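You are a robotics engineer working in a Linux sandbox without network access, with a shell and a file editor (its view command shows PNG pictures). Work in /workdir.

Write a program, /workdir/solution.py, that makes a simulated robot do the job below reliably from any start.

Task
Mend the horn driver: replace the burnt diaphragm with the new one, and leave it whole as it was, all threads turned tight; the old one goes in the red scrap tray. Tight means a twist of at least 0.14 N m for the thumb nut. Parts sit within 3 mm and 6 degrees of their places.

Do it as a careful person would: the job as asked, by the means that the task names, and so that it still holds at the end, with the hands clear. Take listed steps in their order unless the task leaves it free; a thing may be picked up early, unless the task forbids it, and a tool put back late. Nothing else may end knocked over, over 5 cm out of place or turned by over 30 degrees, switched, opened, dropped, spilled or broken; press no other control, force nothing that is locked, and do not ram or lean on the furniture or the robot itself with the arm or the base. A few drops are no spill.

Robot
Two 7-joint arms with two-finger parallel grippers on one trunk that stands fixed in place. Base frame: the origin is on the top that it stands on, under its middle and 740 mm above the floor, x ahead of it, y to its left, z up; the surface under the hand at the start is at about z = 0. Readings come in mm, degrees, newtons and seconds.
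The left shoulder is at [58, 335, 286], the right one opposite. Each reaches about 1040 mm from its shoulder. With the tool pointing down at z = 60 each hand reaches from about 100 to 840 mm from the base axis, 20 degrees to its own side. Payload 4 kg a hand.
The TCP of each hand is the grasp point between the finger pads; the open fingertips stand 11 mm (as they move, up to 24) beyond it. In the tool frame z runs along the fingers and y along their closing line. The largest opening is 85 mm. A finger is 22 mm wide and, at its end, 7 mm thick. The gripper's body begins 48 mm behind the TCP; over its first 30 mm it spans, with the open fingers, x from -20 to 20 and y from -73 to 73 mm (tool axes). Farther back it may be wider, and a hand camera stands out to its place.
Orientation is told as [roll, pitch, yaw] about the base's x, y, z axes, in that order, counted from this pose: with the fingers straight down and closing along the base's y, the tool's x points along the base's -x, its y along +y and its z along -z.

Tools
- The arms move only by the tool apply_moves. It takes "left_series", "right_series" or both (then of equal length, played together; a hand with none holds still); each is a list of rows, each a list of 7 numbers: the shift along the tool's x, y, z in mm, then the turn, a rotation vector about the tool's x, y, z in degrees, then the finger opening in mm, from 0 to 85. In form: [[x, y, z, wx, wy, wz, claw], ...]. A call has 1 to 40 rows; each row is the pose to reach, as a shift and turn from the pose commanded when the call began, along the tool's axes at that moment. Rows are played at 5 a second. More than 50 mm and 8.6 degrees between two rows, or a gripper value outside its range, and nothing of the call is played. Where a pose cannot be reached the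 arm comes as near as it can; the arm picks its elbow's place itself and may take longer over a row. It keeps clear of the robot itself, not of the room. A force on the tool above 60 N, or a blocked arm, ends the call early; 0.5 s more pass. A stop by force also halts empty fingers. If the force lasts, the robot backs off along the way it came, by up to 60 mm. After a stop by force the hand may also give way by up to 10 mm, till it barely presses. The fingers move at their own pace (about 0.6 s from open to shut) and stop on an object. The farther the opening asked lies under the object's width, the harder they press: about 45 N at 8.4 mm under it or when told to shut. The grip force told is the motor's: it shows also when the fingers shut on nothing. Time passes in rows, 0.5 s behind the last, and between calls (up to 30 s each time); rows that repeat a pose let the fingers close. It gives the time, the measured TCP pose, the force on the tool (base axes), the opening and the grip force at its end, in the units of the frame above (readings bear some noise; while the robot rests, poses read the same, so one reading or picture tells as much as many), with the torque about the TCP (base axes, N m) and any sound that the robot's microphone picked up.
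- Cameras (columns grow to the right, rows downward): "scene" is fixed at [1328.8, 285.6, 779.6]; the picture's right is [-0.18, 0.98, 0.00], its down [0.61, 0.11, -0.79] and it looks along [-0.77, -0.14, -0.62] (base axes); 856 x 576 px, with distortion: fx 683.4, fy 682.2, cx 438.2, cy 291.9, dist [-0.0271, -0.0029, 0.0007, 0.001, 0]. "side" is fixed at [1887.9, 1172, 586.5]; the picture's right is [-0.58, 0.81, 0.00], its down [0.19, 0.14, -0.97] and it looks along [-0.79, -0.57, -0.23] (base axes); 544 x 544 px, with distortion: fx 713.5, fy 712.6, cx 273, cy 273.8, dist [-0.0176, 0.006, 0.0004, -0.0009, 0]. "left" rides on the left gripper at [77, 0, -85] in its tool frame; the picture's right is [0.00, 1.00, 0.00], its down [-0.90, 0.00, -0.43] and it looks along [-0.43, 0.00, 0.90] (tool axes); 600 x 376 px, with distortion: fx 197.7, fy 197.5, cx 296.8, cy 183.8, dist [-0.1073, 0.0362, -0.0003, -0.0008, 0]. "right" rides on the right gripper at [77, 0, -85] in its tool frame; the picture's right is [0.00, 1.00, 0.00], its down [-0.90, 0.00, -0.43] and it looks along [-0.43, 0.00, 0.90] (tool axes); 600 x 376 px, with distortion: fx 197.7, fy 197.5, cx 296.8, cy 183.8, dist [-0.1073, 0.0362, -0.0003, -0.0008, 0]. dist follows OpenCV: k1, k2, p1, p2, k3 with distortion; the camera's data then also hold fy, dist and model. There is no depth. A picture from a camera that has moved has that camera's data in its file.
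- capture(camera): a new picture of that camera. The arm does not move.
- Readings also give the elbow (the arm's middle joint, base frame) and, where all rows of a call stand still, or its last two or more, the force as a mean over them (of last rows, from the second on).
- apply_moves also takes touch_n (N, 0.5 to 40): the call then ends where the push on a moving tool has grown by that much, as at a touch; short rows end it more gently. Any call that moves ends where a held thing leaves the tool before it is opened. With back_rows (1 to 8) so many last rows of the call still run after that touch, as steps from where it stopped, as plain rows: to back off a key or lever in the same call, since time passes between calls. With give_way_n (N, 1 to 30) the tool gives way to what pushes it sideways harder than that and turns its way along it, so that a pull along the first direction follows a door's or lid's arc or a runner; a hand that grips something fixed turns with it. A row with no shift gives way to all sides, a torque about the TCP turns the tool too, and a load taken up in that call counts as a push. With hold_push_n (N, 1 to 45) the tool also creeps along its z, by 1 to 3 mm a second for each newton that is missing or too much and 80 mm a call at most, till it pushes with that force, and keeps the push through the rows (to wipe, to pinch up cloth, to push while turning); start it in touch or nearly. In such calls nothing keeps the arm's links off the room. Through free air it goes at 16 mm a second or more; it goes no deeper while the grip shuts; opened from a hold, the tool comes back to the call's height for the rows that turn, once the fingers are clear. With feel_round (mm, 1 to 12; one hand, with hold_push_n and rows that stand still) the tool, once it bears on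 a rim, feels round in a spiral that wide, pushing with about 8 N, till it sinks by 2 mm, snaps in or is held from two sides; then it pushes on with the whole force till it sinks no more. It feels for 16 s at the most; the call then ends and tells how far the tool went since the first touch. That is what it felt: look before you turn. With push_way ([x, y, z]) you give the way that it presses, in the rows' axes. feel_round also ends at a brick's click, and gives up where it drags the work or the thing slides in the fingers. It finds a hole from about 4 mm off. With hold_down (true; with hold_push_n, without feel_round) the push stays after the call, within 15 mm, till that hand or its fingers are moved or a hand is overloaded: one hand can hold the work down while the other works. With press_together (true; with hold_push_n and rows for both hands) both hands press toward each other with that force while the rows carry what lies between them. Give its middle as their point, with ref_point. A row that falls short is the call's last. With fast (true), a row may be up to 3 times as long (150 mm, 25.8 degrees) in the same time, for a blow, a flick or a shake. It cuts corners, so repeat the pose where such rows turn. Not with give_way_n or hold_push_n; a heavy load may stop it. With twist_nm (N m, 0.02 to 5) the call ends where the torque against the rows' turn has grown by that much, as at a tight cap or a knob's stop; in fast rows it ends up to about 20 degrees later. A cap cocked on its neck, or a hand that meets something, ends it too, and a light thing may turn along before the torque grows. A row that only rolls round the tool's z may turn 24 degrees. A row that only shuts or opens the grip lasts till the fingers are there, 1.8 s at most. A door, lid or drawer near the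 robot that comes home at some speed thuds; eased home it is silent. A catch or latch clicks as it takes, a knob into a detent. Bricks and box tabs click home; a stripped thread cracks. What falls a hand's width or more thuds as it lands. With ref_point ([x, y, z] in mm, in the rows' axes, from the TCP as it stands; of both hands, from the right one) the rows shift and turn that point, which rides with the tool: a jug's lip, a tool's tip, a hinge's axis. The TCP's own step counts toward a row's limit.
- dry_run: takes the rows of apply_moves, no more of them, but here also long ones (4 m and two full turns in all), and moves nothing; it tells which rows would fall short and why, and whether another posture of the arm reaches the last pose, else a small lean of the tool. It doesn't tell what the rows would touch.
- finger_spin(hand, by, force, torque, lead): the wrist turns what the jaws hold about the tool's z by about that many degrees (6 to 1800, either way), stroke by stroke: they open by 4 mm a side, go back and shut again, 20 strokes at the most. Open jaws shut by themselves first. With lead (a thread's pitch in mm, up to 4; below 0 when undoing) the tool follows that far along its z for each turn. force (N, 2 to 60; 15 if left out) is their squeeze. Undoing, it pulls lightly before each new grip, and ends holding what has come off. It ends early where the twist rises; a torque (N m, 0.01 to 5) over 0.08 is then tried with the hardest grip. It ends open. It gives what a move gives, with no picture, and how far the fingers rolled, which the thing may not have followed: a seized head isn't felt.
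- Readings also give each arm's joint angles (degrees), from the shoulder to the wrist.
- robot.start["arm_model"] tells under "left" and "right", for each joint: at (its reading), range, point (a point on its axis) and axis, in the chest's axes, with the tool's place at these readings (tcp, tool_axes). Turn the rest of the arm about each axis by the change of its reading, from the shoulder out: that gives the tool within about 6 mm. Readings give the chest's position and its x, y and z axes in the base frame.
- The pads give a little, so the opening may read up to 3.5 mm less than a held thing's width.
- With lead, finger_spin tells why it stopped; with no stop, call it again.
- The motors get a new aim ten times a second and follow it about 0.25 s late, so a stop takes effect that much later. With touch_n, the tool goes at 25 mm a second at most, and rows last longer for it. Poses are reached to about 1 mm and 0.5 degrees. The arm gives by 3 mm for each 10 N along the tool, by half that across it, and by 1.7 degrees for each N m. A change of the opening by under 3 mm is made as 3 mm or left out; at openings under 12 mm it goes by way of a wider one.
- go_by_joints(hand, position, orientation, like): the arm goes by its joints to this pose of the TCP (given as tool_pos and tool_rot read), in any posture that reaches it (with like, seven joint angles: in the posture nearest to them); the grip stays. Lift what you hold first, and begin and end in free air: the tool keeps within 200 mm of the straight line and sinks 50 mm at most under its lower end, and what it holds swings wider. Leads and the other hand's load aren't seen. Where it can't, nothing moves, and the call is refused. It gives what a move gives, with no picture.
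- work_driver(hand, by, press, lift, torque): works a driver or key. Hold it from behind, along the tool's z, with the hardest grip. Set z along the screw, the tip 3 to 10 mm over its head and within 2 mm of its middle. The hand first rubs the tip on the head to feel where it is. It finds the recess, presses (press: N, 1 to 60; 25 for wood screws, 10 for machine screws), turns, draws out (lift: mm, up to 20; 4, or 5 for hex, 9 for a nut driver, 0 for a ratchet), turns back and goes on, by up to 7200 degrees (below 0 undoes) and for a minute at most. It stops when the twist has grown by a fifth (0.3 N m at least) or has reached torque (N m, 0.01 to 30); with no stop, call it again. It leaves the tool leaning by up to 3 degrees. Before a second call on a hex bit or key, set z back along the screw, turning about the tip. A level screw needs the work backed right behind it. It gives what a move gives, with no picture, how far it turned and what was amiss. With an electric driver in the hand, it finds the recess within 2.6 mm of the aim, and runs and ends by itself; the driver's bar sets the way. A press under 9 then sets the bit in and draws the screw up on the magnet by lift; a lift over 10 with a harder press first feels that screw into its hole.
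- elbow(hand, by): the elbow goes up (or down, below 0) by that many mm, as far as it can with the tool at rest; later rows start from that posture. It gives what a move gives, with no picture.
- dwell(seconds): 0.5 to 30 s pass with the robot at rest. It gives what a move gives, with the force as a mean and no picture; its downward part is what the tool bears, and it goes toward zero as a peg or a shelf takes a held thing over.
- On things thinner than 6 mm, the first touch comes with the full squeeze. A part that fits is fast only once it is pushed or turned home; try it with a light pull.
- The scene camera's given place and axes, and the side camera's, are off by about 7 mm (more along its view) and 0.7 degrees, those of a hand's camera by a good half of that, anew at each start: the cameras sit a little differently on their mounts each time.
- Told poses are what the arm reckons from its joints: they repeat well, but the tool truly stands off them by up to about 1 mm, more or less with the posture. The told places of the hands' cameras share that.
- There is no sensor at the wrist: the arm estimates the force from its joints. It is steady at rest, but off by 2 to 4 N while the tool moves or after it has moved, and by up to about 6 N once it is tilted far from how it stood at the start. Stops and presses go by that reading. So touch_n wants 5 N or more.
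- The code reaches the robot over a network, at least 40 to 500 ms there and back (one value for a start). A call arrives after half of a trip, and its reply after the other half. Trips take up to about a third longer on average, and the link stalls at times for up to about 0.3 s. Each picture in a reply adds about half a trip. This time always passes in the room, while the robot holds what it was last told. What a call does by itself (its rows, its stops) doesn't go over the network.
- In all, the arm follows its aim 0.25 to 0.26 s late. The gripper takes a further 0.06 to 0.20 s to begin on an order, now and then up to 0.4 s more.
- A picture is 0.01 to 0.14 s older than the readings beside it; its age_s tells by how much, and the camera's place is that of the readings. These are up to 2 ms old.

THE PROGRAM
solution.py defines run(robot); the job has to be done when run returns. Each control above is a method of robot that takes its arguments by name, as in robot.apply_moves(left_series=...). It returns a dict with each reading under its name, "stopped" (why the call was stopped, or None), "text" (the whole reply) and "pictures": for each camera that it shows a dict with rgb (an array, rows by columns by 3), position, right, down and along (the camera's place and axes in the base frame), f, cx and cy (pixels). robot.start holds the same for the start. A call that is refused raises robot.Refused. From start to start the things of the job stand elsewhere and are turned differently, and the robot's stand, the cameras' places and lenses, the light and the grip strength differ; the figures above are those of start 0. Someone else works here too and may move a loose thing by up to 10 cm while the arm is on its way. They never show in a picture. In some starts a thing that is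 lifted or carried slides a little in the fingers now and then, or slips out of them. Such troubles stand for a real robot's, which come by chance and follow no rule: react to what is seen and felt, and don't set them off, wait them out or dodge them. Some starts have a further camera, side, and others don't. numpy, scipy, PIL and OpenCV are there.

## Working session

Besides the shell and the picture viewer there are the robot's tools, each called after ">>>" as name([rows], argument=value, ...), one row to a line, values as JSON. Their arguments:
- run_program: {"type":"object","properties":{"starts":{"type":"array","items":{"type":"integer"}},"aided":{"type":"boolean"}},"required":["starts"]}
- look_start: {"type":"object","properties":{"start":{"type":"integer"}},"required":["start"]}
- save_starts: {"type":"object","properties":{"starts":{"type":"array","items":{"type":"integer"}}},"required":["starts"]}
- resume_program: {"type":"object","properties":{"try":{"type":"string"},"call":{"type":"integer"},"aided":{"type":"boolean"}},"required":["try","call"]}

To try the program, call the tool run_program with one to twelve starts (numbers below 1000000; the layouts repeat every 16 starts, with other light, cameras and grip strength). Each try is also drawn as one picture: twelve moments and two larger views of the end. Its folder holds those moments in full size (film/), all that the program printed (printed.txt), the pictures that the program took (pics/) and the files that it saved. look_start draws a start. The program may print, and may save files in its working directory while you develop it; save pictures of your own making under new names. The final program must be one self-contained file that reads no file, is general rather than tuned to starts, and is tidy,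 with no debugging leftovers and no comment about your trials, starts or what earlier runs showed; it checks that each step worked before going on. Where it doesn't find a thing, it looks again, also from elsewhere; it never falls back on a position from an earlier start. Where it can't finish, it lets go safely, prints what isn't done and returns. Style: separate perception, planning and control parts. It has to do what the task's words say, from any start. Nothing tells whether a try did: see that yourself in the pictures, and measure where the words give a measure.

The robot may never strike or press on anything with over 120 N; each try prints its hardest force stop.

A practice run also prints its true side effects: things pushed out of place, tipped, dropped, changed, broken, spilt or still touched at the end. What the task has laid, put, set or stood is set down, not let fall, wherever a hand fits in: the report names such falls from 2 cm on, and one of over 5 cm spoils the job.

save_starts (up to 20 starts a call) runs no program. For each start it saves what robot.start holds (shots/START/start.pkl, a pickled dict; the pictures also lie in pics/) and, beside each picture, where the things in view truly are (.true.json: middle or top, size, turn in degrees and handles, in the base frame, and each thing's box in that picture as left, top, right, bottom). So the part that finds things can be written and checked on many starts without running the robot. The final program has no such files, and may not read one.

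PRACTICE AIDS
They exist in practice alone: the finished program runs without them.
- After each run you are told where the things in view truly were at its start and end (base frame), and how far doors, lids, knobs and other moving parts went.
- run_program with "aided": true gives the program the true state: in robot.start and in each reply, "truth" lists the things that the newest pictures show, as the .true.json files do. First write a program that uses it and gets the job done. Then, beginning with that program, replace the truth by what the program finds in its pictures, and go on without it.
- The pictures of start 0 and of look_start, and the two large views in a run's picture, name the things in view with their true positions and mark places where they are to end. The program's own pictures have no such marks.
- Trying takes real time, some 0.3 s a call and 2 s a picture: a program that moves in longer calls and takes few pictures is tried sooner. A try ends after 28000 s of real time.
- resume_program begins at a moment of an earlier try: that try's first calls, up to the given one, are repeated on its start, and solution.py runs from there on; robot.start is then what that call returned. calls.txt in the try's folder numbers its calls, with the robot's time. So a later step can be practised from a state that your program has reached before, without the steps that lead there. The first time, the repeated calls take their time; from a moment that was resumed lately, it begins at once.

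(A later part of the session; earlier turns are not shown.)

```bash
cd /workdir && cat src/c_perception.py
```

```text
# ======================================================================================
# Perception
# ======================================================================================

WIDE_SEARCH = (9, 6, 4, 2.5, 2)  # pixels within which edges are sought, round after round


def ramp(x, low, high):
    return np.clip((x - low) / (high - low), 0, 1)


def colour_channels(rgb, blur):
    """Logs of red over blue, of green over the other two, and of brightness."""
    red, green, blue = np.moveaxis(np.log(cv2.GaussianBlur(rgb, (0, 0), blur) + 6), -1, 0)
    return np.stack([red - blue, green - (red + blue) / 2, (red + green + blue) / 3], -1)


class Camera:
    """A hand camera: its place on the tool, and how the table's wood looks through it."""

    def __init__(self, picture, tool):
        axes = np.array([picture['right'], picture['down'], picture['along']], float).T
        told = Frame(np.array(picture['position'], float), turn(rotvec(axes)))
        self.mount = tool.inverse() @ told
        self.calibrated = False
        self.wood = None

    def learn_wood(self, views):
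        """Wood is the warmest of the common, bright colours on the table's plane."""
        sheet = grid((100, 800), (-500, 500), 8)
        colours = np.concatenate([view.sample(colour_channels(view.rgb, 1.2), sheet)[view.shows(sheet)]
                                  for view in views])
        colours = colours[colours[:, 2] > np.percentile(colours[:, 2], 30)]
        self.wood = np.median(colours[colours[:, 0] > np.percentile(colours[:, 0], 65)], 0)
        for _ in range(5):
            self.wood = np.median(colours[(np.abs(colours - self.wood) < [0.15, 0.08, 0.35]).all(1)], 0)


class View:
    """A picture from a hand camera, with the tool's frame and finger opening when it was taken."""

    def __init__(self, picture, camera, tool, opening):
        self.rgb = np.asarray(picture['rgb'], np.float32)
        self.focal = np.array([picture['f'], picture.get('fy', picture['f'])])
        self.centre = np.array([picture['cx'], picture['cy']])
        self.dist = picture.get('dist', np.zeros(5))
        self.camera, self.tool, self.opening = camera, tool, opening
        self.hidden = np.zeros(self.rgb.shape[:2], bool)
        self._masks = None

    def past(self, rounds, frame):
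        """The same view without the pixels that a thing in front covers."""
        other = copy(self)
        other.hidden = self.hidden | ndimage.binary_dilation(silhouette(self, rounds, frame), iterations=4)
        return other

    @property
    def eye(self):
        return self.tool @ self.camera.mount

    def project(self, points, eye=None):
        local = (eye or self.eye).inverse()(points)
        depth = np.maximum(local[..., 2], 1e-3)
        x, y = np.clip(local[..., 0] / depth, -3, 3), np.clip(local[..., 1] / depth, -3, 3)
        k1, k2, p1, p2, k3 = self.dist
        r2 = x * x + y * y
        gain = 1 + k1 * r2 + k2 * r2 ** 2 + k3 * r2 ** 3
        bent = np.stack([x * gain + 2 * p1 * x * y + p2 * (r2 + 2 * x * x),
                         y * gain + p1 * (r2 + 2 * y * y) + 2 * p2 * x * y], -1)
        return bent * self.focal + self.centre

    def shows(self, points):
        """Which points are inside the picture and not behind the hand's own fingers."""
        pixels = self.project(points)
        clipped = np.clip(pixels, 3, np.array(self.rgb.shape[1::-1]) - 4)
        inside = (clipped == pixels).all(-1) & ~self.hidden[np.int32(clipped[..., 1]), np.int32(clipped[..., 0])]
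        start = self.camera.mount.p
        ray = self.tool.inverse()(points) - start
        across = np.maximum(-ray[..., 0], 1e-6)
        enter = (start[0] - 13) / across
        past_tips = (fingertip(self.opening) + 1 - start[2]) / np.maximum(ray[..., 2], 1e-6)
        leave = np.minimum(np.minimum((start[0] + 13) / across, past_tips), 1)
        finger = np.abs(start[1] + leave * ray[..., 1]) > self.opening / 2 - 1.5
        palm = start[2] + enter * ray[..., 2] < -30
        return inside & ~((enter < leave) & (finger | palm))

    def sample(self, image, points):
        """The image's values at a sheet of points (rows by columns by 3)."""
        pixels = self.project(points).astype(np.float32)
        return cv2.remap(image, pixels[..., 0], pixels[..., 1], cv2.INTER_LINEAR)

    def mask(self, name):
        """How much each pixel looks like the named material, from 0 to 1."""
        if self._masks is None:
            self._masks = self._classify()
        return self._masks[name]

    def _classify(self):
        warm, green, light = np.moveaxis(colour_channels(self.rgb, 0.7) - self.camera.wood, -1, 0)
        woody = (np.abs(warm) < 0.12) & (np.abs(green) < 0.05) & (light > -0.7)
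        light = light - (np.median(light[woody]) if woody.mean() > 0.03 else 0)
        blue = ramp(-warm, 0.85, 1.05) * ramp(-green, -0.1, -0.04)
        red = ramp(warm / 2 - green, 0.3, 0.6)
        black = ramp(-light, 0.1, 1.0) * (1 - blue) * (1 - red)
        standing_out = cv2.morphologyEx(light, cv2.MORPH_TOPHAT, np.ones((55, 55)))
        glare = ramp(light, 0.25, 0.4) * ramp(standing_out, 0.2, 0.35) * ramp(warm, -0.85, -0.7)
        masks = {
            'wood': ((warm > -0.14 - 0.45 * np.maximum(light, 0)) & (warm < 0.2)
                     & (np.abs(green) < 0.07) & (light > -0.9)),
            'mat': (np.abs(warm + 0.77) < 0.16) & (np.abs(green + 0.04) < 0.06) & (light > -0.6),
            'blue': blue, 'red': red, 'black': black, 'stud': 1 - ramp(-warm, 0.7, 1.1),
            'brass': np.maximum(ramp(warm / 2 + green, 0.1, 0.28) * (1 - red), glare),
            'steel': np.maximum(ramp(-warm, 0.2, 0.35) * (1 - blue), red),
            'hole': ramp(cv2.GaussianBlur(self.rgb[..., 2], (0, 0), 6) / (self.rgb[..., 2] + 6), 1.1, 1.8),
        }
        return {name: np.float32(mask) for name, mask in masks.items()}


def grid(xs, ys, step, z=0.0):
    x, y = np.meshgrid(np.arange(xs[0], xs[1] + 1e-6, step), np.arange(ys[0], ys[1] + 1e-6, step),
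                       indexing='ij')
    return np.stack([x, y, np.full_like(x, z)], -1)


def band_mean(values, seen, inner, outer, step):
    """Mean of the seen values in a ring round each cell, and the share of the ring that is seen."""
    reach = int(outer / step) + 1
    distance = length(grid((-reach, reach), (-reach, reach), 1)) * step
    kernel = np.float32((distance >= inner) & (distance <= outer))
    total, share = (cv2.filter2D(np.float32(image), -1, kernel / kernel.sum(),
                                 borderType=cv2.BORDER_CONSTANT) for image in (values * seen, seen))
    return total / np.maximum(share, 0.3), share


def likeness(view, kind, sheet, step):
    """For each cell of a level sheet: how well the kind's main round would fit there (up to 1)."""
    main = kind.rounds[0]
    seen = view.shows(sheet)
    values = view.sample(view.mask(main.cue), sheet)
    hollow = 0.68 * main.radius if kind is DIAPHRAGM else 0
    inside, share = band_mean(values, seen, hollow, main.radius, step)
    outside, _ = band_mean(values, seen, main.radius + 2, 1.2 * main.radius + 6, step)
    score = inside - outside
    if kind is DIAPHRAGM:
        tab, _ = band_mean(view.sample(view.mask('red'), sheet), seen, hollow, main.radius, step)
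        score = score * (0.55 + 0.45 * ramp(tab, 0.005, 0.025))
    return score * (share > 0.55)


def spot(view, kind, near, reach):
    """The likeliest place of a part's foot within reach of near, and its likeness."""
    step = 1.0 if kind.radius < 30 and reach < 80 else 2.0
    extent = reach + 1.3 * kind.radius + 8
    sheet = grid(near[0] + np.array([-extent, extent]), near[1] + np.array([-extent, extent]),
                 step, near[2] + kind.rounds[0].top)
    score = likeness(view, kind, sheet, step) * (span(sheet, near) < reach)
    best = np.unravel_index(np.argmax(score), score.shape)
    return np.array([*sheet[best][:2], near[2]]), score[best]


def find_yaw(view, kind, place, near_yaw):
    """The yaw at which the kind's marks show best, or None if they don't show."""
    yaws = near_yaw + np.arange(-kind.period / 2, kind.period / 2, 1.0)
    patch = np.concatenate([polar(r, np.arange(0, 360, 30)) for r in (0.35, 0.8)])
    total = 0
    for mark in kind.marks:
        local = patch * mark.radius + [mark.x, mark.y, (mark.top if mark.cue != 'stud' else mark.top - 4)]
        points = place + np.einsum('aij,kj->aki', turn(yaws[:, None] * UP), local)
        total = total + (view.sample(view.mask(mark.cue), points) * view.shows(points)).mean(1)
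    total = total / len(kind.marks)
    best = np.argmax(ndimage.gaussian_filter1d(total, 1.5, mode='wrap'))
    return yaws[best] if total[best] > 0.27 else None


def outline(rounds, eye):
    """For each round, its edge samples that stand out against something else as seen from eye."""
    for one in rounds:
        if one.cue is None:
            continue
        points, tangents, outward = one.edges(eye)
        toward = (eye - points) / length(eye - points)[:, None]
        keep = np.ones(len(points), bool)
        for other in rounds:
            if other is not one and other.top > other.foot:
                steps = np.arange(-30 if other.cue == one.cue else 2, 50, 1.5)
                keep &= ~other.holds(points[:, None] + steps[:, None] * toward[:, None], 0.3).any(1)
        yield one, points[keep], tangents[keep], outward[keep]


def edge_strength(profiles, cue):
    """How sharply the cue's colour ends along each profile, going outward."""
    def fall(values):
        return -4 * ndimage.gaussian_filter1d(values, 2.6, axis=1, order=1)

    red, green, blue = np.moveaxis(profiles, -1, 0)
    if cue in ('steel', 'brass'):
        return length(fall(profiles))
    return fall({'blue': lambda: blue - red,
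                 'stud': lambda: red - blue,
                 'hole': lambda: -blue,
                 'red': lambda: red - green,
                 'black': lambda: -profiles.max(-1)}[cue]())


@dataclass
class Edges:
    """Model points (part frame), the pixels where their edges were found, and edge normals."""
    points: np.ndarray
    pixels: np.ndarray
    normals: np.ndarray
    sought: int

    def misses(self, view, frame, eye=None):
        return ((view.project(frame(self.points), eye) - self.pixels) * self.normals).sum(1)


def find_edges(view, rounds, frame, reach):
    """Look for each edge of the model across its expected place, up to reach pixels away."""
    found, sought = [], 0
    for one, points, tangents, outward in outline(rounds, frame.inverse()(view.eye.p)):
        seen = view.shows(frame(points + 1.5 * outward / length(outward)[:, None]))
        points, tangents, outward = points[seen], tangents[seen], outward[seen]
        if not len(points):
            continue
        pixels = view.project(frame(points))
        along = view.project(frame(points + 0.01 * tangents)) - pixels
        along /= np.maximum(length(along), 1e-9)[:, None]
        normals = along[:, ::-1] * [1, -1]
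        normals *= np.sign(((view.project(frame(points + 0.01 * outward)) - pixels) * normals).sum(1))[:, None]
        limit = min(reach, max(2.5, 0.7 * one.radius))
        offsets = np.arange(-limit - 2, limit + 2.01, 0.25)
        lines = pixels[:, None] + offsets[:, None] * normals[:, None]
        profiles = np.mean([cv2.remap(view.rgb, np.float32(lines + side * along[:, None]), None,
                                      cv2.INTER_LINEAR, borderMode=cv2.BORDER_REPLICATE)
                            for side in (-0.8, 0, 0.8)], 0)
        strength, offsets = edge_strength(profiles, one.cue)[:, 8:-8], offsets[8:-8]
        peak = np.clip(strength.argmax(1), 1, len(offsets) - 2)
        before, at, after = (strength[np.arange(len(peak)), peak + k] for k in (-1, 0, 1))
        good = (at >= before) & (at >= after) & (at > 3)
        shift = offsets[peak] + 0.125 * (before - after) / np.minimum(before - 2 * at + after, -1e-6)
        found.append((points[good], (pixels + shift[:, None] * normals)[good], normals[good]))
        sought += len(points)
    if not found:
        return Edges(np.zeros((0, 3)), np.zeros((0, 2)), np.zeros((0, 2)), 0)
    return Edges(*(np.concatenate(column) for column in zip(*found)), sought)


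def fit(views, rounds, frame, freedom, axes=np.eye(3), reaches=(6, 4, 2.5, 2)):
    """Refine a part's frame on its edges. freedom: the expected error of its three shifts and
    three turns along axes (0: fixed). Returns the frame and the share of its edges that agree."""
    spread = np.array(freedom, float)
    free = spread > 0

    def moved(x):
        change = np.zeros(6)
        change[free] = x
        return frame.shifted(np.concatenate([axes @ change[:3], axes @ change[3:]]))

    def misses(x):
        now = moved(x)
        return np.concatenate([e.misses(v, now) for v, e in zip(views, edges)])

    x = np.zeros(free.sum())
    for reach in reaches:
        edges = [find_edges(view, rounds, moved(x), reach) for view in views]
        soft = max(0.35, reach / 6)
        x = least_squares(lambda x: np.concatenate([robust(misses(x), soft), x / spread[free]]), x).x
    return moved(x), (np.abs(misses(x)) < 1).sum() / max(sum(e.sought for e in edges), 1)


def robust(misses, scale):
    """Residuals whose squares are the Cauchy loss of the misses."""
    return np.sign(misses) * np.sqrt(np.log1p((misses / scale) ** 2))


def calibrate(camera, views, rounds, frames, floor):
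    """Correct the camera's mount so that all views agree on one part, which each of them saw at
    the matching one of frames. Returns the part's frame, or None if the views don't agree."""
    told, part = camera.mount, Frame(np.array([*np.mean([f.p for f in frames], 0)[:2], floor]), frames[0].R)
    spread = np.array([4, 4, 4, 0.5, 0.5, 0.5, 20, 20, 0.5, 20])

    def placed(x):
        return told.shifted(x[:6]), part.shifted(np.array([*x[6:9], 0, 0, x[9]]))

    def misses(x):
        mount, frame = placed(x)
        return np.concatenate([e.misses(v, frame, v.tool @ mount) for v, e in zip(views, edges)])

    x = np.zeros(10)
    for reach, soft in ((2.5, 3.0), (3, 0.6), (2, 0.35), (2, 0.35)):
        edges = [find_edges(view, rounds, frame, reach) for view, frame in zip(views, frames)]
        x = least_squares(lambda x: np.concatenate([robust(misses(x), soft), 2 * x / spread]), x).x
        camera.mount, frame = placed(x)
        frames = [frame] * len(views)
    support = [(np.abs(e.misses(v, frame)) < 1).sum() / max(e.sought, 1) for v, e in zip(views, edges)]
    note('calibrate', x, support)
    camera.calibrated = min(support) > 0.4
    if not camera.calibrated:
        camera.mount = told
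    return frame if camera.calibrated else None


def measure(view, kind, near, reach, need_marks=True):
    """The frame of an upright thing that stands at near's height and within reach of it, or None."""
    place, score = spot(view, kind, near.p, reach)
    yaw = find_yaw(view, kind, place, near.yaw)
    if score < 0.2 or (yaw is None and need_marks):
        note('unmeasured', kind.name, place, score, yaw)
        return None
    guess = Frame.upright(place, near.yaw if yaw is None else yaw)
    freedom = (5, 5, 0 if view.camera.calibrated else 6, 0, 0, 5)
    frame, support = fit([view], kind.shape, guess, freedom, reaches=WIDE_SEARCH)
    note('measure', kind.name, frame.p, frame.yaw, score, yaw, support)
    return frame if support > 0.45 else None


def measure_tray(view, near, reach):
    """The frame of the tray within reach of a point, or None. Only its edges tell its yaw."""
    place, score = spot(view, TRAY, near, reach)
    frame, support = max((fit([view], TRAY.shape, Frame.upright(place, yaw), (5, 5, 6, 0, 0, 5), reaches=WIDE_SEARCH)
                          for yaw in range(0, 180, 12)), key=lambda pair: pair[1])
    note('measure', TRAY.name, frame.p, frame.yaw, score, support)
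    return frame if score > 0.2 and support > 0.78 else None


def blob(view, cue, point, radius):
    """The pixels of the cue's colour that hang together and lie nearest to a point."""
    mask = cv2.morphologyEx(np.uint8(view.mask(cue) > 0.5), cv2.MORPH_CLOSE, np.ones((3, 3)))
    labels, _ = ndimage.label(cv2.morphologyEx(mask, cv2.MORPH_OPEN, np.ones((3, 3))))
    near = labels[silhouette(view, (Round(cue, radius, -radius, radius),), Frame.upright(point))]
    near = near[near > 0]
    return labels == (np.bincount(near).argmax() if len(near) else -1)


def silhouette(view, rounds, frame):
    image = np.zeros(view.rgb.shape[:2], np.uint8)
    angles = np.arange(0, 360, 15)
    for one in rounds:
        pixels = view.project(frame(np.concatenate([one.rim(angles, one.foot), one.rim(angles, one.top)])))
        cv2.fillConvexPoly(image, cv2.convexHull(np.int32(pixels * 8)), 1, shift=3)
    return image > 0


class Blobs:
    """The patches of a part's colour round a point in several views, and where their middle lies."""

    def __init__(self, views, kind, point):
        self.views, self.kind = views, kind
        self.patches = [blob(view, kind.rounds[0].cue, point, 14) for view in views]
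        self.found = all(patch.any() for patch in self.patches)
        self.centre = self._centre_of(self.patches, point) if self.found else point

    def _centre_of(self, shapes, near):
        middles = [np.argwhere(shape).mean(0)[::-1] for shape in shapes]
        return least_squares(lambda p: np.concatenate([v.project(p) - m for v, m in zip(self.views, middles)]), near).x

    def _shapes(self, frame):
        return [silhouette(view, self.kind.rounds, frame) for view in self.views]

    def _match(self, posture, floor):
        place = self.centre - posture(self.kind.middle)
        shapes = self._shapes(Frame.upright(place) @ posture)
        if all(shape.any() for shape in shapes):
            place = place + self.centre - self._centre_of(shapes, self.centre)
        frame = Frame.upright([*place[:2], place[2] if floor is None else floor]) @ posture
        return np.mean([(s & p).sum() / (s | p).sum() for s, p in zip(self._shapes(frame), self.patches)]), frame

    def best(self, postures, floor=None):
        """How well the part covers the patches in the best of these postures, and its frame then."""
        return max((self._match(posture, floor) for posture in postures), key=lambda pair: pair[0])


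def recognise_nut(views, head, floor_at):
    """The frame of the nut whose head is near this point, in whatever posture it rests, or None."""
    blobs = Blobs(views, NUT, head)
    if not blobs.found:
        return None
    floor = floor_at(blobs.centre)
    best, best_score = None, 0
    for tilt in (ERECT, DROOPING, LEVEL, INVERTED):
        lies = tilt in (DROOPING, LEVEL)
        overlap, frame = blobs.best([Frame.upright([0, 0, 0], yaw) @ NUT.resting(tilt)
                                     for yaw in range(0, 360 if lies else 1, 20)], floor)
        frame, support = fit(views, NUT.rounds, frame, (3, 3, 4 * (floor is None), 0, 0, 15 * lies))
        score = 2 * overlap + support + 0.1 * (tilt == ERECT)
        note('nut', frame.p, frame.tilt, blobs.centre, floor, overlap, support, score)
        if overlap > 0.5 and support > 0.4 and score > best_score:
            best, best_score = frame, score
    return best


def recognise_disc(views, kind, near, floor_at):
    """The frame of the cover or a diaphragm near this frame, also where it rests high or aslant,
    or None. A diaphragm that shows no tab lies upside down."""
    best, best_support, marked = None, 0.45, False
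    middle = near(kind.middle)
    for z in dict.fromkeys(np.round([middle[2] - kind.middle[2], 0, MAT_TOP, HOLDER_TOP, 35, PLATE_TOP, 65])):
        ray = middle - views[0].eye.p
        guess = middle - kind.middle + ray * (z + kind.middle[2] - middle[2]) / ray[2]
        place, _ = spot(views[0], kind, guess, 15)
        yaws = [yaw for yaw in (find_yaw(view, kind, place, near.yaw) for view in views) if yaw is not None]
        frame, support = fit(views, kind.shape if yaws else kind.rounds, Frame.upright(place, [*yaws, near.yaw][0]),
                             (5,) * 6, reaches=WIDE_SEARCH)
        support -= 0.15 * (not yaws)
        note('disc', kind.name, z, frame.p, frame.yaw, frame.tilt, yaws, support)
        if support > best_support:
            best, best_support, marked = frame, support, bool(yaws)
        if support > 0.7:
            break
    if best is None:
        return recognise_leaning(views, kind, near)
    if best.tilt < 4:
        floor = floor_at(best.p)
        z = floor if floor is not None and abs(floor - best.p[2]) < 3 else best.p[2]
        best, _ = fit(views, kind.shape if marked else kind.rounds, Frame.upright([*best.p[:2], z], best.yaw),
                      (2, 2, 0, 0, 0, 2), reaches=(3, 2))
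    return best if marked or kind is COVER else best @ kind.resting(INVERTED)


def recognise_leaning(views, kind, near):
    """The frame of a disc near this frame that leans steeply on something, or None."""
    blobs = Blobs(views, kind, near(kind.middle))
    if not blobs.found:
        return None
    best, best_support = None, 0.45
    for tilt in (30, 45, 60, 75):
        overlap, frame = blobs.best([Frame(np.zeros(3), turn(polar(tilt, heading)) @ turn(near.yaw * UP))
                                     for heading in range(0, 360, 20)])
        frame, support = fit(views, kind.rounds, frame, (5, 5, 5, 10, 10, 0), frame.R, WIDE_SEARCH)
        note('leaning', kind.name, frame.p, frame.tilt, bearing(frame.R[:, 2]), overlap, support)
        if overlap > 0.6 and support > best_support:
            best, best_support = frame, support
    return best


def in_fingers(view, kind, hold):
    """Check a held part against its expected frame in the tool. Returns the frame as seen, and
    whether it still sits well enough in the fingers to be fitted."""
    def seen_with(freedom, reaches):
        spin = 3 * bool(kind.marks)
        seen, support = fit([view], kind.shape, view.tool @ hold, (*freedom, spin), view.tool.R, reaches)
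        note('held', kind.name, hold.p, (view.tool.inverse() @ seen).p - hold.p, rotvec((view.tool.inverse() @ seen).R @ hold.R.T), support)
        return view.tool.inverse() @ seen, support

    close, support = seen_with((0.6, 1, 0.3, 0, 0.2), (4, 2.5, 2))
    loose, loose_support = seen_with((2, 1, 3, 0, 5), WIDE_SEARCH)
    tipped = loose_support > support and length(loose.R[:, 2] - hold.R[:, 2]) > np.radians(3.2)
    if support > 0.65 and length(close.p - hold.p) < (1.5 if kind is NUT else 2.5) and not tipped:
        return close, True
    return (loose if loose_support > max(support, 0.5) else hold), False


def is_burnt(view, frame):
    """A sound diaphragm's dome shines; a burnt one is hardly brighter than its black ring."""
    def shine(radii):
        points = frame(polar(radii[:, None], np.arange(0, 360, 10), DIAPHRAGM.rounds[0].top))
        return view.sample(view.rgb[..., 2], points) + 6

    dome, ring = np.percentile(shine(np.arange(2, 15)), 85), np.median(shine(np.arange(18, 24)))
    note('shine', dome, ring)
    return dome < 2.2 * ring


def shows_nut(view, frame):
    """Whether a nut hides the cover round the foot of this stud."""
    points = frame(polar(np.array([[4.5], [5.5]]), np.arange(0, 360, 20)))
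    note('shows nut', view.sample(view.mask('blue'), points).mean())
    return view.sample(view.mask('blue'), points).mean() < 0.25


def shows_seated(views, frame):
    """Whether a diaphragm is at this frame: its red tab in place, and no side of its ring raised."""
    tab, tab_support = fit(views, DIAPHRAGM.marks, frame, (3, 3, 0, 0, 0, 0))
    ring, _ = fit(views, DIAPHRAGM.shape, frame, (5,) * 6, reaches=WIDE_SEARCH)
    rise = ring.p[2] - frame.p[2] + DIAPHRAGM.radius * np.radians(ring.tilt)
    note('seated', tab.p - frame.p, tab_support, ring.p - frame.p, ring.tilt, _, 'rise', rise)
    return tab_support > 0.6 and span(tab.p, frame.p) < 1.8 and rise < 3.3


def is_bare(view, place, radius):
    """Whether nothing but wood is to be seen round a place on the table."""
    sheet = place + grid((-radius, radius), (-radius, radius), 2)
    other = (view.sample(view.mask('wood'), sheet) < 0.5) & view.shows(sheet) & (span(sheet, place) < radius)
    note('bare', place, ndimage.binary_opening(other, iterations=2).sum())
    return ndimage.binary_opening(other, iterations=2).sum() < 30


def convex_patch(cells):
    """The convex outline of the largest patch of set cells, filled."""
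    cells = ndimage.binary_closing(ndimage.binary_opening(cells, iterations=4), iterations=4)
    labels, count = ndimage.label(cells)
    filled = np.zeros(cells.shape, np.uint8)
    if count:
        patch = np.argwhere(labels == 1 + np.argmax(np.bincount(labels.ravel())[1:]))
        cv2.fillConvexPoly(filled, cv2.convexHull(np.int32(patch[:, ::-1])), 1)
    return filled > 0


class Table:
    """What the survey views tell of the table: where it is bare and how high things stand on it."""
    STEP, XS, YS, LEVELS = 5.0, (-100.0, 1100.0), (-800.0, 800.0), np.arange(20.0, 300.0, 15.0)

    def __init__(self, views):
        self.views = list(views)
        self.cells = grid(self.XS, self.YS, self.STEP)
        mat = convex_patch(self._votes([view.mask('mat') for view in views]) > 1.5)
        self.mat = ndimage.binary_dilation(mat, iterations=4)
        bare = [self._bare_pixels(view) for view in views]
        votes = self._votes(bare)
        self.extent = convex_patch(votes > 1.5)
        self.wood = ndimage.binary_opening(votes > 2.5, iterations=2) & self.extent & ~self.mat
        covered = (votes < 0.7) & ndimage.binary_erosion(self.extent, iterations=4)
        covered = ndimage.binary_closing(ndimage.binary_opening(covered, iterations=2), iterations=2)
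        self.covered = ndimage.binary_dilation(ndimage.binary_fill_holes(covered))
        self.heights = self._carve([cv2.erode(image, np.ones((5, 5))) for image in bare])

    def _votes(self, images):
        sheet = self.cells + 4 * UP
        return sum(view.sample(image, sheet) * view.shows(sheet) for view, image in zip(self.views, images))

    def _bare_pixels(self, view):
        """Pixels of wood, and those of the mat's colour that lie on the mat."""
        on_mat = np.zeros(view.rgb.shape[:2], np.float32)
        points = self.cells[self.mat]
        for x, y in view.project(points[view.shows(points)]):
            on_mat[int(y), int(x)] = 1
        bare = np.maximum(view.mask('wood'), view.mask('mat') * cv2.dilate(on_mat, np.ones((5, 5))))
        bare = cv2.morphologyEx(bare, cv2.MORPH_CLOSE, np.ones((3, 3)))
        return cv2.morphologyEx(bare, cv2.MORPH_OPEN, np.ones((5, 5)))

    def _carve(self, bare):
        """Air is free where a ray through it ends on bare table; the rest may be an obstacle."""
        heights = np.zeros(self.covered.shape)
        standing = self.covered
        for z in self.LEVELS:
            sheet = self.cells + z * UP
            free = np.any([view.sample(image, sheet) > 0.5 for view, image in zip(self.views, bare)], 0)
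            standing = ~free & self.covered & ndimage.binary_dilation(standing, iterations=3)
            heights[standing] = z + 15
        return heights

    def likeness(self, view, kind, foot):
        """For each cell: how well a thing of this kind, standing at this height, shows close to it."""
        sheet = grid(self.XS, self.YS, self.STEP / 2, foot + kind.rounds[0].top)
        return cv2.dilate(likeness(view, kind, sheet, self.STEP / 2), np.ones((7, 7)))[::2, ::2]

    def candidates(self, kind, foot):
        """Places where the views agree on a thing of this kind that stands alone, likeliest first."""
        scores = [self.likeness(view, kind, foot) for view in self.views]
        alone, _ = band_mean(self.heights < 90, np.ones(self.covered.shape),
                             kind.radius + 20, kind.radius + 45, self.STEP)
        score = np.sort(scores, 0)[-2:].mean(0) * ramp(alone, 0.45, 0.7)
        score = ndimage.gaussian_filter(score * ndimage.binary_dilation(self.covered, iterations=2), 1)
        places = []
        while score.max() > 0.12 and len(places) < 3:
            places.append(self.cells.reshape(-1, 3)[np.argmax(score)] + foot * UP)
            score = score * (span(self.cells, places[-1]) > kind.radius + 30)
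        return places

    def overlooks(self, place):
        """Points from above which the slopes that tall things turn to a place can be made out,
        each with the bearing toward that place."""
        offsets = (self.cells - place)[self.heights > 130] * [1, 1, 0]
        offsets = offsets[(length(offsets) > 90) & (length(offsets) < 210)]
        points = []
        while len(offsets):
            nearest = offsets[np.argmin(length(offsets))]
            points += [(place + nearest + polar(beyond, bearing(nearest)), bearing(-nearest)) for beyond in (50, 120)]
            offsets = offsets[np.abs(wrap(bearing(offsets) - bearing(nearest))) > 65]
        return points

    def at(self, image, points):
        """Values of a map of the table under the points."""
        index = (np.asarray(points)[..., :2] - self.cells[0, 0, :2]) / self.STEP
        index = np.clip(np.round(index).astype(int), 0, np.array(image.shape) - 1)
        return image[index[..., 0], index[..., 1]]
```

```bash
cd /workdir && cat src/d_planning.py
```

```text
# ======================================================================================
# Planning
# ======================================================================================

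TRAVEL_HEIGHT = 380.0
FINGER_HALF_WIDTH = 11.0


@dataclass(eq=False)
class Part:
    """A thing of the job and where it was last seen."""
    name: str
    kind: Kind
    frame: Frame = None
    seat: Frame = None       # its place in the driver's frame
    seated: bool = False
    lost: bool = False       # fell or was not where expected: to be searched for
    found_anew: bool = False  # by a search, and not yet confirmed from close by
    turned: float = 0.0      # a seated nut: degrees from tight
    leads: tuple = ()        # further places where the survey saw its like, until it is confirmed

    @property
    def toppled(self):
        return self.frame.tilt > 20

    @property
    def overturned(self):
        return self.frame.tilt > 135


@dataclass
class Goal:
    """Where a part is to go: the frames that will do (none: any free spot near), and who works there."""
    hand: 'Hand'
    near: np.ndarray
    targets: tuple = ()
    on_driver: bool = False

    def allows(self, hand, part):
        """Either hand may fit the cover or a diaphragm; all else is left to the goal's hand."""
        return hand is self.hand or (self.on_driver and part.kind is not NUT)


class Reach:
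    """What one arm can reach with its elbow up."""
    NEAREST, FARTHEST, WRIST_BEND, WRIST_ROLL = 246.0, 728.0, 113.0, 152.0

    def __init__(self, model, chest):
        points = np.array(model['point'], float)
        self.shoulder = chest([*points[0, :2], points[1, 2]])
        self.upper, self.fore = length(points[3] - points[1]), length(points[5] - points[3])
        self.hand = length(np.array(model['tcp']) - points[5])

    def middle_yaw(self, point):
        """The yaw at which the wrist's roll is in the middle of its range."""
        return bearing(point - self.shoulder) - 180

    def strain(self, point):
        """How far a point lies from the distance at which the arm works best."""
        return abs(span(point, self.shoulder) - 440)

    @property
    def parked(self):
        """The pose out at its own side in which the arm is in nobody's way."""
        place = [*(self.shoulder + polar(400, 60 * np.sign(self.shoulder[1])))[:2], TRAVEL_HEIGHT]
        return tool_pose(place, self.middle_yaw(place))

    def pose(self, frame):
        return pose_of(frame, self.middle_yaw(frame.p))

    def poses(self, frames, way):
        """Tool poses for holding a part in one way at each of the frames."""
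        return np.array([self.pose(frame @ way) for frame in frames])

    def joints(self, poses):
        """Wrist and elbow points."""
        wrist = poses[..., :3] - self.hand * tool_axes(poses)[..., 2]
        out = wrist - self.shoulder
        distance = length(out)
        cosine = (self.upper ** 2 + distance ** 2 - self.fore ** 2) / (2 * self.upper * distance)
        rise = np.arcsin(out[..., 2] / distance) + np.arccos(np.clip(cosine, -1, 1))
        return wrist, self.shoulder + self.upper * polar(np.cos(rise), bearing(out), np.sin(rise))

    def links(self, pose):
        """Points along the arm, from the shoulder to the TCP."""
        wrist, elbow = self.joints(pose[None])
        joints = [self.shoulder, elbow[0], wrist[0], pose[:3]]
        return np.concatenate([np.linspace(a, b, 6) for a, b in zip(joints, joints[1:])])

    def camera_over(self, point, yaw):
        """A pose at travel height with the camera above a point and the yaw near this one, or None."""
        poses = np.array([tool_pose([*(point + polar(77, turned))[:2], TRAVEL_HEIGHT], turned)
                          for turned in self.middle_yaw(point) + np.arange(-135, 136, 15)])
        poses = poses[self.margin(poses) > 5]
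        return poses[np.argmin(np.abs(wrap(poses[:, 3] - yaw)))] if len(poses) else None

    def margin(self, poses):
        """How far inside the arm's limits each pose lies, in mm or degrees."""
        axes = tool_axes(poses)
        wrist, elbow = self.joints(poses)
        forearm = (wrist - elbow) / length(wrist - elbow)[:, None]
        distance = length(wrist - self.shoulder)
        bend = np.degrees(np.arccos(np.clip((forearm * axes[..., 2]).sum(1), -1, 1)))
        roll = poses[:, 3] - self.middle_yaw(wrist)
        hinge = np.cross(axes[..., 2], forearm)
        true_roll = np.degrees(np.arctan2((hinge * axes[..., 0]).sum(1), (hinge * axes[..., 1]).sum(1)))
        leaning = length(poses[:, 4:]) > 5
        twisted = np.abs(wrap(-true_roll - roll)) * leaning
        roll = roll + wrap(-true_roll - roll) * leaning
        return np.min([distance - self.NEAREST, self.FARTHEST - distance, 2 * (self.WRIST_BEND - bend),
                       self.WRIST_ROLL - np.abs(roll), 75 - twisted, np.where(leaning, bend - 20, 99)], 0)


def hand_spheres(opening):
    """Spheres round fingers, gripper, wrist and camera, in the tool frame: x, y, z and radius."""
    tip, half = fingertip(opening), opening / 2
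    pairs = [(-6, half + 3.5, tip - 5, 5), (6, half + 3.5, tip - 5, 5), (0, half + 4, tip - 20, 12),
             (0, half + 12, tip - 42, 16), (0, half / 2 + 32, -50, 21), (0, 30, -75, 25), (76, 25, -88, 26)]
    column = [(0, 0, z, 46) for z in (-115, -155, -195, -235)] + [(0, 0, -300, 55), (76, 0, -88, 26)]
    return np.array(pairs + [(x, -y, z, r) for x, y, z, r in pairs] + column, float)


def part_spheres(kind, hold):
    points = np.concatenate([one.rim(np.arange(0, 360, 30), one.foot) for one in kind.rounds])
    return np.column_stack([hold(points), np.zeros(len(points))])


def grip(kind, yaw, lean=0.0):
    """The tool's frame in an upright part's frame, for a grip that leans about the closing line."""
    axes = turn(yaw * UP) @ turn([0, lean, 0]) @ TOOL_DOWN
    tip = fingertip(kind.width)
    tip_height = max(kind.grip_height - tip, kind.ledge + 2 + FINGER_HALF_WIDTH * abs(axes[2, 0]))
    past_axis = polar(max(abs(lean) - 35, 0) / 5, bearing(axes[:, 2]))
    return Frame(tip_height * UP + past_axis - tip * axes[:, 2], axes)


def loose_nut_grips(frame):
    """Ways to take a nut however it rests: across its head and, if it lies, also by its two ends.
    A leaning hand takes it a little off centre, to keep away from what stands beside it."""
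    floor, heading = frame(NUT.corners)[:, 2].min(), bearing(frame.R[:, 2])
    if 45 < frame.tilt < 135:
        choices = [*product([NUT.middle], heading + np.array([0, 180]), range(-45, 46, 15), [0.0]),
                   *product([NUT.height / 2 * UP], heading + np.array([90, 270]), (0, 25, -25), [0.16])]
    else:
        choices = product([NUT.middle], range(0, 360, 20), (0, 20, -20, 32, -32), [0.2 if frame.tilt < 45 else -0.1])
    ways = []
    for point, yaw, lean, aside in choices:
        axes = turn(yaw * UP) @ turn([0, lean, 0]) @ TOOL_DOWN
        aim = frame(point) + polar(aside * lean, yaw)
        tip_height = max(aim[2] - 7, floor + 2 + FINGER_HALF_WIDTH * abs(axes[2, 0]))
        to_tip = (tip_height - aim[2]) / axes[2, 2]
        ways.append(frame.inverse() @ Frame(aim + (to_tip - fingertip(NUT.width)) * axes[:, 2], axes))
    return ways


def squared(kind, way, target):
    """Where a round part's turn about its own axis doesn't matter, a grip across it may as well
    close along its y and point to its x."""
    if (kind is not NUT and target.tilt < 45) or abs(way.R[2, 1]) > 0.7:
        return way
    way = Frame.upright([0, 0, 0], 90 - bearing(way.R[:, 1])) @ way
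    return way if way.R[0, 2] > -0.01 else Frame.upright([0, 0, 0], 180) @ way


def grips(part, driver, for_driver):
    """Ways to take a part. Where a disc lies on the driver or is to go there, the fingers have to
    be upright and between the studs."""
    kind = part.kind
    if kind is NUT:
        return [grip(kind, yaw) for yaw in range(0, 360, 15)] if for_driver else loose_nut_grips(part.frame)
    if span(part.frame.p, driver.frame.p) < 25 and not part.toppled:
        twist = wrap(driver.frame.yaw - part.frame.yaw, 60)
        return [grip(kind, twist + yaw) for yaw in range(30, 360, 60) if abs(twist) < 8 or not for_driver]
    if for_driver or (kind is COVER and not part.toppled):
        return [grip(kind, yaw) for yaw in range(30, 360, 60)]
    leans = np.array((6, 11, 16, 23, 31) + ((64, 70) if part.overturned else (42,) if part.toppled else ()))
    upper_side = kind.resting(INVERTED * part.overturned)
    return [upper_side @ grip(kind, yaw, lean) for yaw in range(0, 360, 15) for lean in (0, *leans, *-leans)]


class Planner:
    """Knows what stands where, and chooses poses, routes and free spots."""
    ROOMY, TIGHT, FINE = 25.0, 4.0, 35.5

    def __init__(self, table, hands, parts):
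        self.table, self.hands, self.parts, self.driver = table, hands, parts, parts[0]
        self.levels = np.arange(5.0, 420.0, 15.0)
        self.ground = np.where(ndimage.binary_dilation(table.mat, iterations=6), HOLDER_TOP + 2, 6.0)
        self.surveyed, self.kept = {}, []

    def chart(self, *parts):
        """Map the obstacles: all that the survey saw standing, except these parts where they are."""
        table = self.table
        self.surveyed.update({part: part.frame.p for part in parts})
        known = np.any([span(table.cells, place) < part.kind.radius + 30
                        for part, place in self.surveyed.items()], 0)
        self.heights = heights = np.where(known, 0, table.heights)
        for column in [hand.reach.shoulder for hand in self.hands] + [np.zeros(3)]:
            heights[span(table.cells, column) < 130] = 0
            heights[span(table.cells, column) < 52] = 330
        self.distance = ndimage.distance_transform_edt(heights[..., None] < self.levels,
                                                       sampling=(table.STEP, table.STEP, 15)) - 3
        bare = (table.wood | ndimage.binary_dilation(known, iterations=3)) & table.extent & ~table.mat
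        self.elbow_room = table.STEP * ndimage.distance_transform_edt(bare & (heights == 0))

    def block(self, place, radius):
        """Keep free spots away from a place that turned out to be taken."""
        self.elbow_room = np.minimum(self.elbow_room, span(self.table.cells, place) - radius)

    def clearance(self, hand, poses, opening, ignore=(), load=None, at_once=False):
        """For each pose, the least distance of the hand and its load from all that stands about.
        The other arm counts as parked unless the move is to be made at once."""
        spheres = hand_spheres(opening)
        fingers = spheres[:, 3] <= 12
        if load is not None:
            spheres = np.concatenate([spheres, part_spheres(load.kind, hand.hold)])
        points = poses[:, None, :3] + np.einsum('nij,kj->nki', tool_axes(poses), spheres[:, :3])
        wrist, elbow = hand.reach.joints(poses)
        points = np.concatenate([points] + [(wrist + k * (elbow - wrist))[:, None] for k in (0.25, 0.5)], 1)
        radii = np.concatenate([spheres[:, 3], [46, 46]])
        index = (points - [*self.table.cells[0, 0, :2], self.levels[0]]) / [self.table.STEP, self.table.STEP, 15]
        gap = ndimage.map_coordinates(self.distance, np.moveaxis(index, -1, 0), order=1, mode='nearest')
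        gap += np.maximum(points[..., 2] - self.levels[-1], 0)
        body = np.flatnonzero(~fingers)
        gap[:, body] = np.minimum(gap[:, body], points[:, body, 2] - self.table.at(self.ground, points[:, body]))
        for part in self.parts:
            if part not in ignore and part is not load and not part.lost:
                centre, radius, top = self.bulk(part)
                gap = np.minimum(gap, np.hypot(np.maximum(span(points, centre) - radius, 0),
                                               np.maximum(points[..., 2] - top, 0)))
        for other in self.hands:
            if other is not hand:
                links = other.reach.links(other.pose if at_once else other.reach.parked)
                gap = np.minimum(gap, KDTree(links).query(points)[0] - 60)
        return (gap - radii).min(1)

    @staticmethod
    def bulk(part):
        """Middle, radius and top of an upright cylinder round a part."""
        corners = part.frame(part.kind.corners)
        centre = corners.mean(0)
        radius = 74 if part.kind is TRAY else span(corners, centre).max()
        return centre, radius, max(corners[:, 2].max(), STUD_TOP * (part.kind is OPEN_DRIVER))

    def merit(self, hand, poses, opening, ignore=(), load=None, least_room=TIGHT):
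        """How good each pose is by room, reach and lean; minus infinity where it won't do."""
        room, margin = self.clearance(hand, poses, opening, ignore, load), hand.reach.margin(poses)
        merit = np.minimum(room, self.ROOMY) + 0.7 * np.minimum(margin, 15) - 0.5 * length(poses[:, 4:])
        rise = np.abs(tool_axes(poses)[:, 2])
        over_table = poses[:, 2] - rise @ [FINGER_HALF_WIDTH, opening / 2, fingertip(opening)]
        return np.where((room > least_room) & (margin > 0) & (over_table > -2), merit, -np.inf)

    def best(self, hand, poses, opening, ignore=(), load=None, cost=0.0):
        """The best of the poses, a near one if several are as good, and its merit."""
        poses = np.array(poses)
        merit = self.merit(hand, poses, opening, ignore, load) - cost - 0.03 * np.abs(poses[:, 3] - hand.pose[3])
        return poses[np.argmax(merit)], merit.max()

    def viewpoint(self, hand, point, back, height, yaw):
        """A pose that looks down on a point from back mm behind it, if possible at this yaw."""
        inward = polar(1, bearing(hand.reach.shoulder - point))
        poses, costs = [], []
        for turned in np.append(hand.reach.middle_yaw(point) + np.arange(-150, 151, 15), yaw):
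            sideways = polar(1, turned + 90) * np.sign(polar(1, turned + 90) @ inward + 1e-9)
            for higher, farther, aside in product((0, 25, 60, 120, 200), (0, 35), (0, 40, 80, -40)):
                place = point + polar(back + farther, turned) + aside * sideways
                poses.append(tool_pose([*place[:2], height + higher], turned))
                costs.append(0.25 * abs(turned - yaw) + 0.2 * higher + 0.25 * farther + 0.2 * abs(aside))
        pose, merit = self.best(hand, poses, hand.claw, load=hand.load, cost=np.array(costs))
        if not np.isfinite(merit):
            raise Trouble(f'the {hand.side} hand has no place to look at {np.round(point)} from')
        return pose

    def beneath(self, part, *places):
        """The part, and the things that it sits on or in at these places."""
        return [part] + [other for other in self.parts if other.kind is not NUT and any(
            span(place, other.frame.p) < other.kind.radius + 5 for place in places)]

    def put_pose(self, hand, targets):
        """The best tool pose that has the hand's load at one of the target frames; None if none."""
        part = hand.load
        poses = hand.reach.poses(targets, squared(part.kind, hand.hold.inverse(), targets[0]))
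        pose, merit = self.best(hand, poses, part.kind.gap, self.beneath(part, targets[0].p))
        return pose if np.isfinite(merit) else None

    def serves(self, hand, goal):
        """Whether a hand can put its load at the goal as it holds it."""
        upright = hand.hold.R[2, 2] < -0.99
        if hand.load.kind is DIAPHRAGM:
            upright = upright and abs(wrap(bearing(hand.hold.R[0]) - 30, 60)) < 8
        return ((upright or not goal.on_driver) and goal.allows(hand, hand.load)
                and self.put_pose(hand, goal.targets) is not None)

    def transfer(self, part, hand, ways, targets, least_room):
        """The best pose for a hand to take a part in so that it can put it at one of the targets,
        and the merit of that."""
        if not ways or not targets:
            return None, -np.inf
        picks = np.array([hand.reach.pose(part.frame @ way) for way in ways])
        merits = (self.merit(hand, picks, part.kind.gap, self.beneath(part, part.frame.p), least_room=least_room)
                  - 0.02 * np.abs(picks[:, 3] - hand.pose[3]))
        best, total = None, -np.inf
        for k in np.argsort(-merits):
            if merits[k] + self.FINE <= total + 1 or merits[k] == -np.inf:
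                break
            puts = hand.reach.poses(targets, squared(part.kind, ways[k], targets[0]))
            merit = (self.merit(hand, puts, part.kind.gap, self.beneath(part, targets[0].p))
                     - 0.01 * np.abs(puts[:, 3] - picks[k, 3])).max()
            if merits[k] + merit > total:
                best, total = picks[k], merits[k] + merit
        return best, total

    def stopovers(self, part, hands, near):
        """Sets of frames to put a part down at, the best set first. A toppled part that can't be
        turned upward at once is put where the next move can do so."""
        spots = self.free_spots(part, hands, near, 14 if part.toppled else 3)
        stops = [Frame.upright(place, yaw) for place in spots for yaw in range(0, 360, 30)]
        turned = [stop @ part.kind.resting(part.kind.tipping[0]) for stop in stops] if part.overturned else stops
        yield turned
        if stops and (part.overturned or part.toppled and part.kind is NUT):
            yield self._leading_to(turned, part, stops)

    def _leading_to(self, targets, part, stops):
        """Frames at the stops for a part as it rests now, from which it is easily taken to a target."""
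        kind, posture = part.kind, part.kind.resting(part.frame.tilt)
        frames = [stop @ posture for stop in stops]
        merits = np.full(len(frames), -np.inf)
        for hand, way in product(self.hands, grips(replace(part, frame=posture), self.driver, False)[:20]):
            puts = hand.reach.poses(targets, squared(kind, way, targets[0]))
            put = self.merit(hand, puts, kind.gap, [part]).max()
            if np.isfinite(put):
                merits = np.maximum(merits, put + self.merit(hand, hand.reach.poses(frames, way), kind.gap, [part]))
        if part.overturned:
            merits = np.repeat(merits.reshape(-1, 12).max(1), 12)
        return [frame for frame, merit in zip(frames, merits) if merit > merits.max() - 15]

    def next_move(self, part, goal, busy, fussy):
        """Who takes a part in which pose, and whether it can go straight to its goal from there.
        The map of obstacles errs on the safe side, so a cramped part gets less room step by step.
        The pose is None where nothing will do."""
        for least_room in (self.TIGHT, -3, -12):
            merit, hand, pose, direct = max(self._moves(part, goal, busy, fussy, least_room), key=lambda move: move[0])
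            note('move', part.name, hand.side, merit, direct, pose, least_room)
            if np.isfinite(merit):
                return hand, pose, direct
        return min(self.hands, key=lambda hand: hand.reach.strain(part.frame.p)), None, False

    def _moves(self, part, goal, busy, fussy, least_room):
        """Merit, hand, pose and directness of the moves to choose from. If fussy, a stopover is
        preferred to a cramped direct move."""
        moves = []
        for hand in self.hands:
            if goal.targets and goal.allows(hand, part) and not part.toppled:
                ways = grips(part, self.driver, goal.on_driver)
                pose, merit = self.transfer(part, hand, ways, goal.targets, least_room)
                moves.append((merit + 10 * (hand is busy) + (22 if fussy else 1000), hand, pose, True))
        for hand in self.hands:
            if any(move[0] > 2 * self.FINE + 10 for move in moves):
                break
            for rank, stops in enumerate(self.stopovers(part, {hand, goal.hand}, goal.near)):
                pose, merit = self.transfer(part, hand, grips(part, self.driver, False), stops, least_room)
                merit += 15 - 200 * rank - 0.02 * span(part.frame.p, hand.reach.shoulder)
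                moves.append((merit, hand, pose, False))
                if np.isfinite(merit):
                    break
        return moves

    def sector(self, hand, nut):
        """The yaws (low, high) between which a hand can turn a nut on its stud, and their merit."""
        point = (self.driver.frame @ nut.seat)(NUT.grip_height * UP)
        ignore = self.beneath(nut, point)
        yaws = hand.reach.middle_yaw(point) + np.arange(-130, 131, 10)
        merits = self.merit(hand, np.array([tool_pose(point, yaw) for yaw in yaws]), NUT.gap, ignore)
        options = [(merits[i:i + steps + 1].min() + 0.6 * steps - 0.02 * abs(yaws[i] + 5 * steps - yaws.mean()),
                    yaws[i], yaws[i + steps]) for steps in (19, 14, 9, 5) for i in range(len(yaws) - steps)]
        merit, low, high = max(options)
        return low, high, merit - 0.01 * hand.reach.strain(point)

    def free_spots(self, part, hands, near, count=3):
        """Spots of bare table for a part, roomy, within all these hands' reach and close to near."""
        cells = self.table.cells[::3, ::3].reshape(-1, 3)
        room = self.table.at(self.elbow_room, cells) - part.kind.radius
        cells, room = cells[room > 20], room[room > 20]
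        score = np.minimum(room, 80) - 0.3 * span(cells, near) + np.minimum(span(cells, (0, 0)) - 270, 0)
        for hand in hands:
            distance = span(cells, hand.reach.shoulder)
            inside = np.minimum(distance - 245, 705 - distance)
            score = score + np.where(inside > 0, 0.5 * np.minimum(inside, 90), -np.inf)
        for other in self.parts:
            if other is not part and not other.lost:
                centre, radius, _ = self.bulk(other)
                apart = span(cells, centre) - radius - part.kind.radius
                score = score + np.where(apart > 30, np.minimum(apart - 60, 0), -np.inf)
        for kind, place in self.kept:
            if kind is not part.kind:
                score = score + 3 * np.minimum(span(cells, place) - kind.radius - part.kind.radius - 50, 0)
        spots = []
        while len(spots) < count and np.isfinite(score).any():
            spots.append(cells[np.argmax(score)])
            score[span(cells, spots[-1]) < 70] = -np.inf
        return spots

    def keep_spot(self, part, hands, near):
        """Keep the best free spot for a part that will need it later."""
        self.kept += [(part.kind, place) for place in self.free_spots(part, hands, near, 1)]

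    def route(self, hand, goal):
        """Waypoints from the hand's pose to the goal: as low and as short as is safe."""
        for wanted in (15, 5):
            router = Router(self, hand, goal, wanted)
            way = router.straight() or router.round_about()
            if way:
                return way
        raise Hindered(f'the {hand.side} hand has no free way to {np.round(goal[:3])}')


class Router:
    """Finds a way for one move that keeps the wanted distance, except close to its two ends."""
    BATCH, CLEAR_HEIGHT = 80, 135.0

    def __init__(self, planner, hand, goal, wanted):
        self.planner, self.hand, self.wanted = planner, hand, wanted
        self.ends = np.array([hand.pose, goal])
        self.room_at_ends = self._room(self.ends)
        self.slack = min(0, hand.reach.margin(self.ends).min()) - 3

    def _room(self, poses):
        return self.planner.clearance(self.hand, poses, self.hand.claw, load=self.hand.load, at_once=True)

    def _free(self, poses):
        away = np.array([span(poses, end) + 1.5 * np.abs(poses[:, 3] - end[3]) for end in self.ends])
        needed = np.minimum(self.wanted, (self.room_at_ends[:, None] - 2 + 0.25 * away).min(0))
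        return (self.hand.reach.margin(poses) >= self.slack) & (self._room(poses) >= needed)

    def _free_legs(self, starts, ends):
        starts, ends = np.broadcast_arrays(np.atleast_2d(starts), np.atleast_2d(ends))
        free = np.ones(len(starts), bool)
        for share in np.array_split(np.linspace(0, 1, 30), 1 + len(starts) // 40):
            poses = starts[free] + share[:, None, None] * (ends - starts)[free]
            if free.any():
                free[free] = self._free(poses.reshape(-1, 6)).reshape(len(share), -1).all(0)
        return free

    def _cost(self, starts, ends):
        change = ends - starts
        climb = np.maximum(change[..., 2], 0) * (3 if self.hand.load else 0.5)
        return length(change[..., :3]) + 0.4 * np.abs(change[..., 3]) + climb

    def straight(self):
        """In one leg, or up, across and down."""
        start, goal = self.ends
        top = self.ends[:, 2].max()
        for middle in [[]] + [[raised(end, top + by - end[2]) for end in self.ends] for by in (0, 25, 60)]:
            way = np.array([start, *middle, goal])
            if self._free_legs(way[:-1], way[1:]).all():
                return list(way[1:])
        return None

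    def round_about(self):
        """Up over the parts, by one or two points of a lattice, and down again."""
        first, last = (raised(end, max(self.CLEAR_HEIGHT - end[2], 0)) for end in self.ends)
        first, last = (up if self._free_legs(end, up)[0] else end for end, up in zip(self.ends, (first, last)))
        vias = np.array([tool_pose(place + z * UP, yaw)
                         for place in grid((140, 740), (-640, 640), 60).reshape(-1, 3)
                         for z in (self.CLEAR_HEIGHT, 240, TRAVEL_HEIGHT)
                         for yaw in (first[3], last[3], self.hand.reach.middle_yaw(place))])
        vias = vias[self._free(vias)]
        vias = vias[np.argsort(self._cost(first, vias) + self._cost(vias, last))]
        outward, homeward = np.zeros((0, 6)), np.zeros((0, 6))
        for k in range(0, len(vias), self.BATCH):
            batch = vias[k:k + self.BATCH]
            out, home = self._free_legs(first, batch), self._free_legs(batch, last)
            if (out & home).any():
                return [first, batch[out & home][0], last, self.ends[1]]
            outward, homeward = np.concatenate([outward, batch[out]]), np.concatenate([homeward, batch[home]])
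            a, b = np.repeat(outward, len(homeward), 0), np.tile(homeward, (len(outward), 1))
            order = np.argsort(self._cost(first, a) + self._cost(a, b) + self._cost(b, last))
            order = order[::1 + len(order) // (3 * self.BATCH)]
            joined = order[self._free_legs(a[order], b[order])] if len(order) else order
            if len(joined):
                return [first, a[joined[0]], b[joined[0]], last, self.ends[1]]
        return None
```

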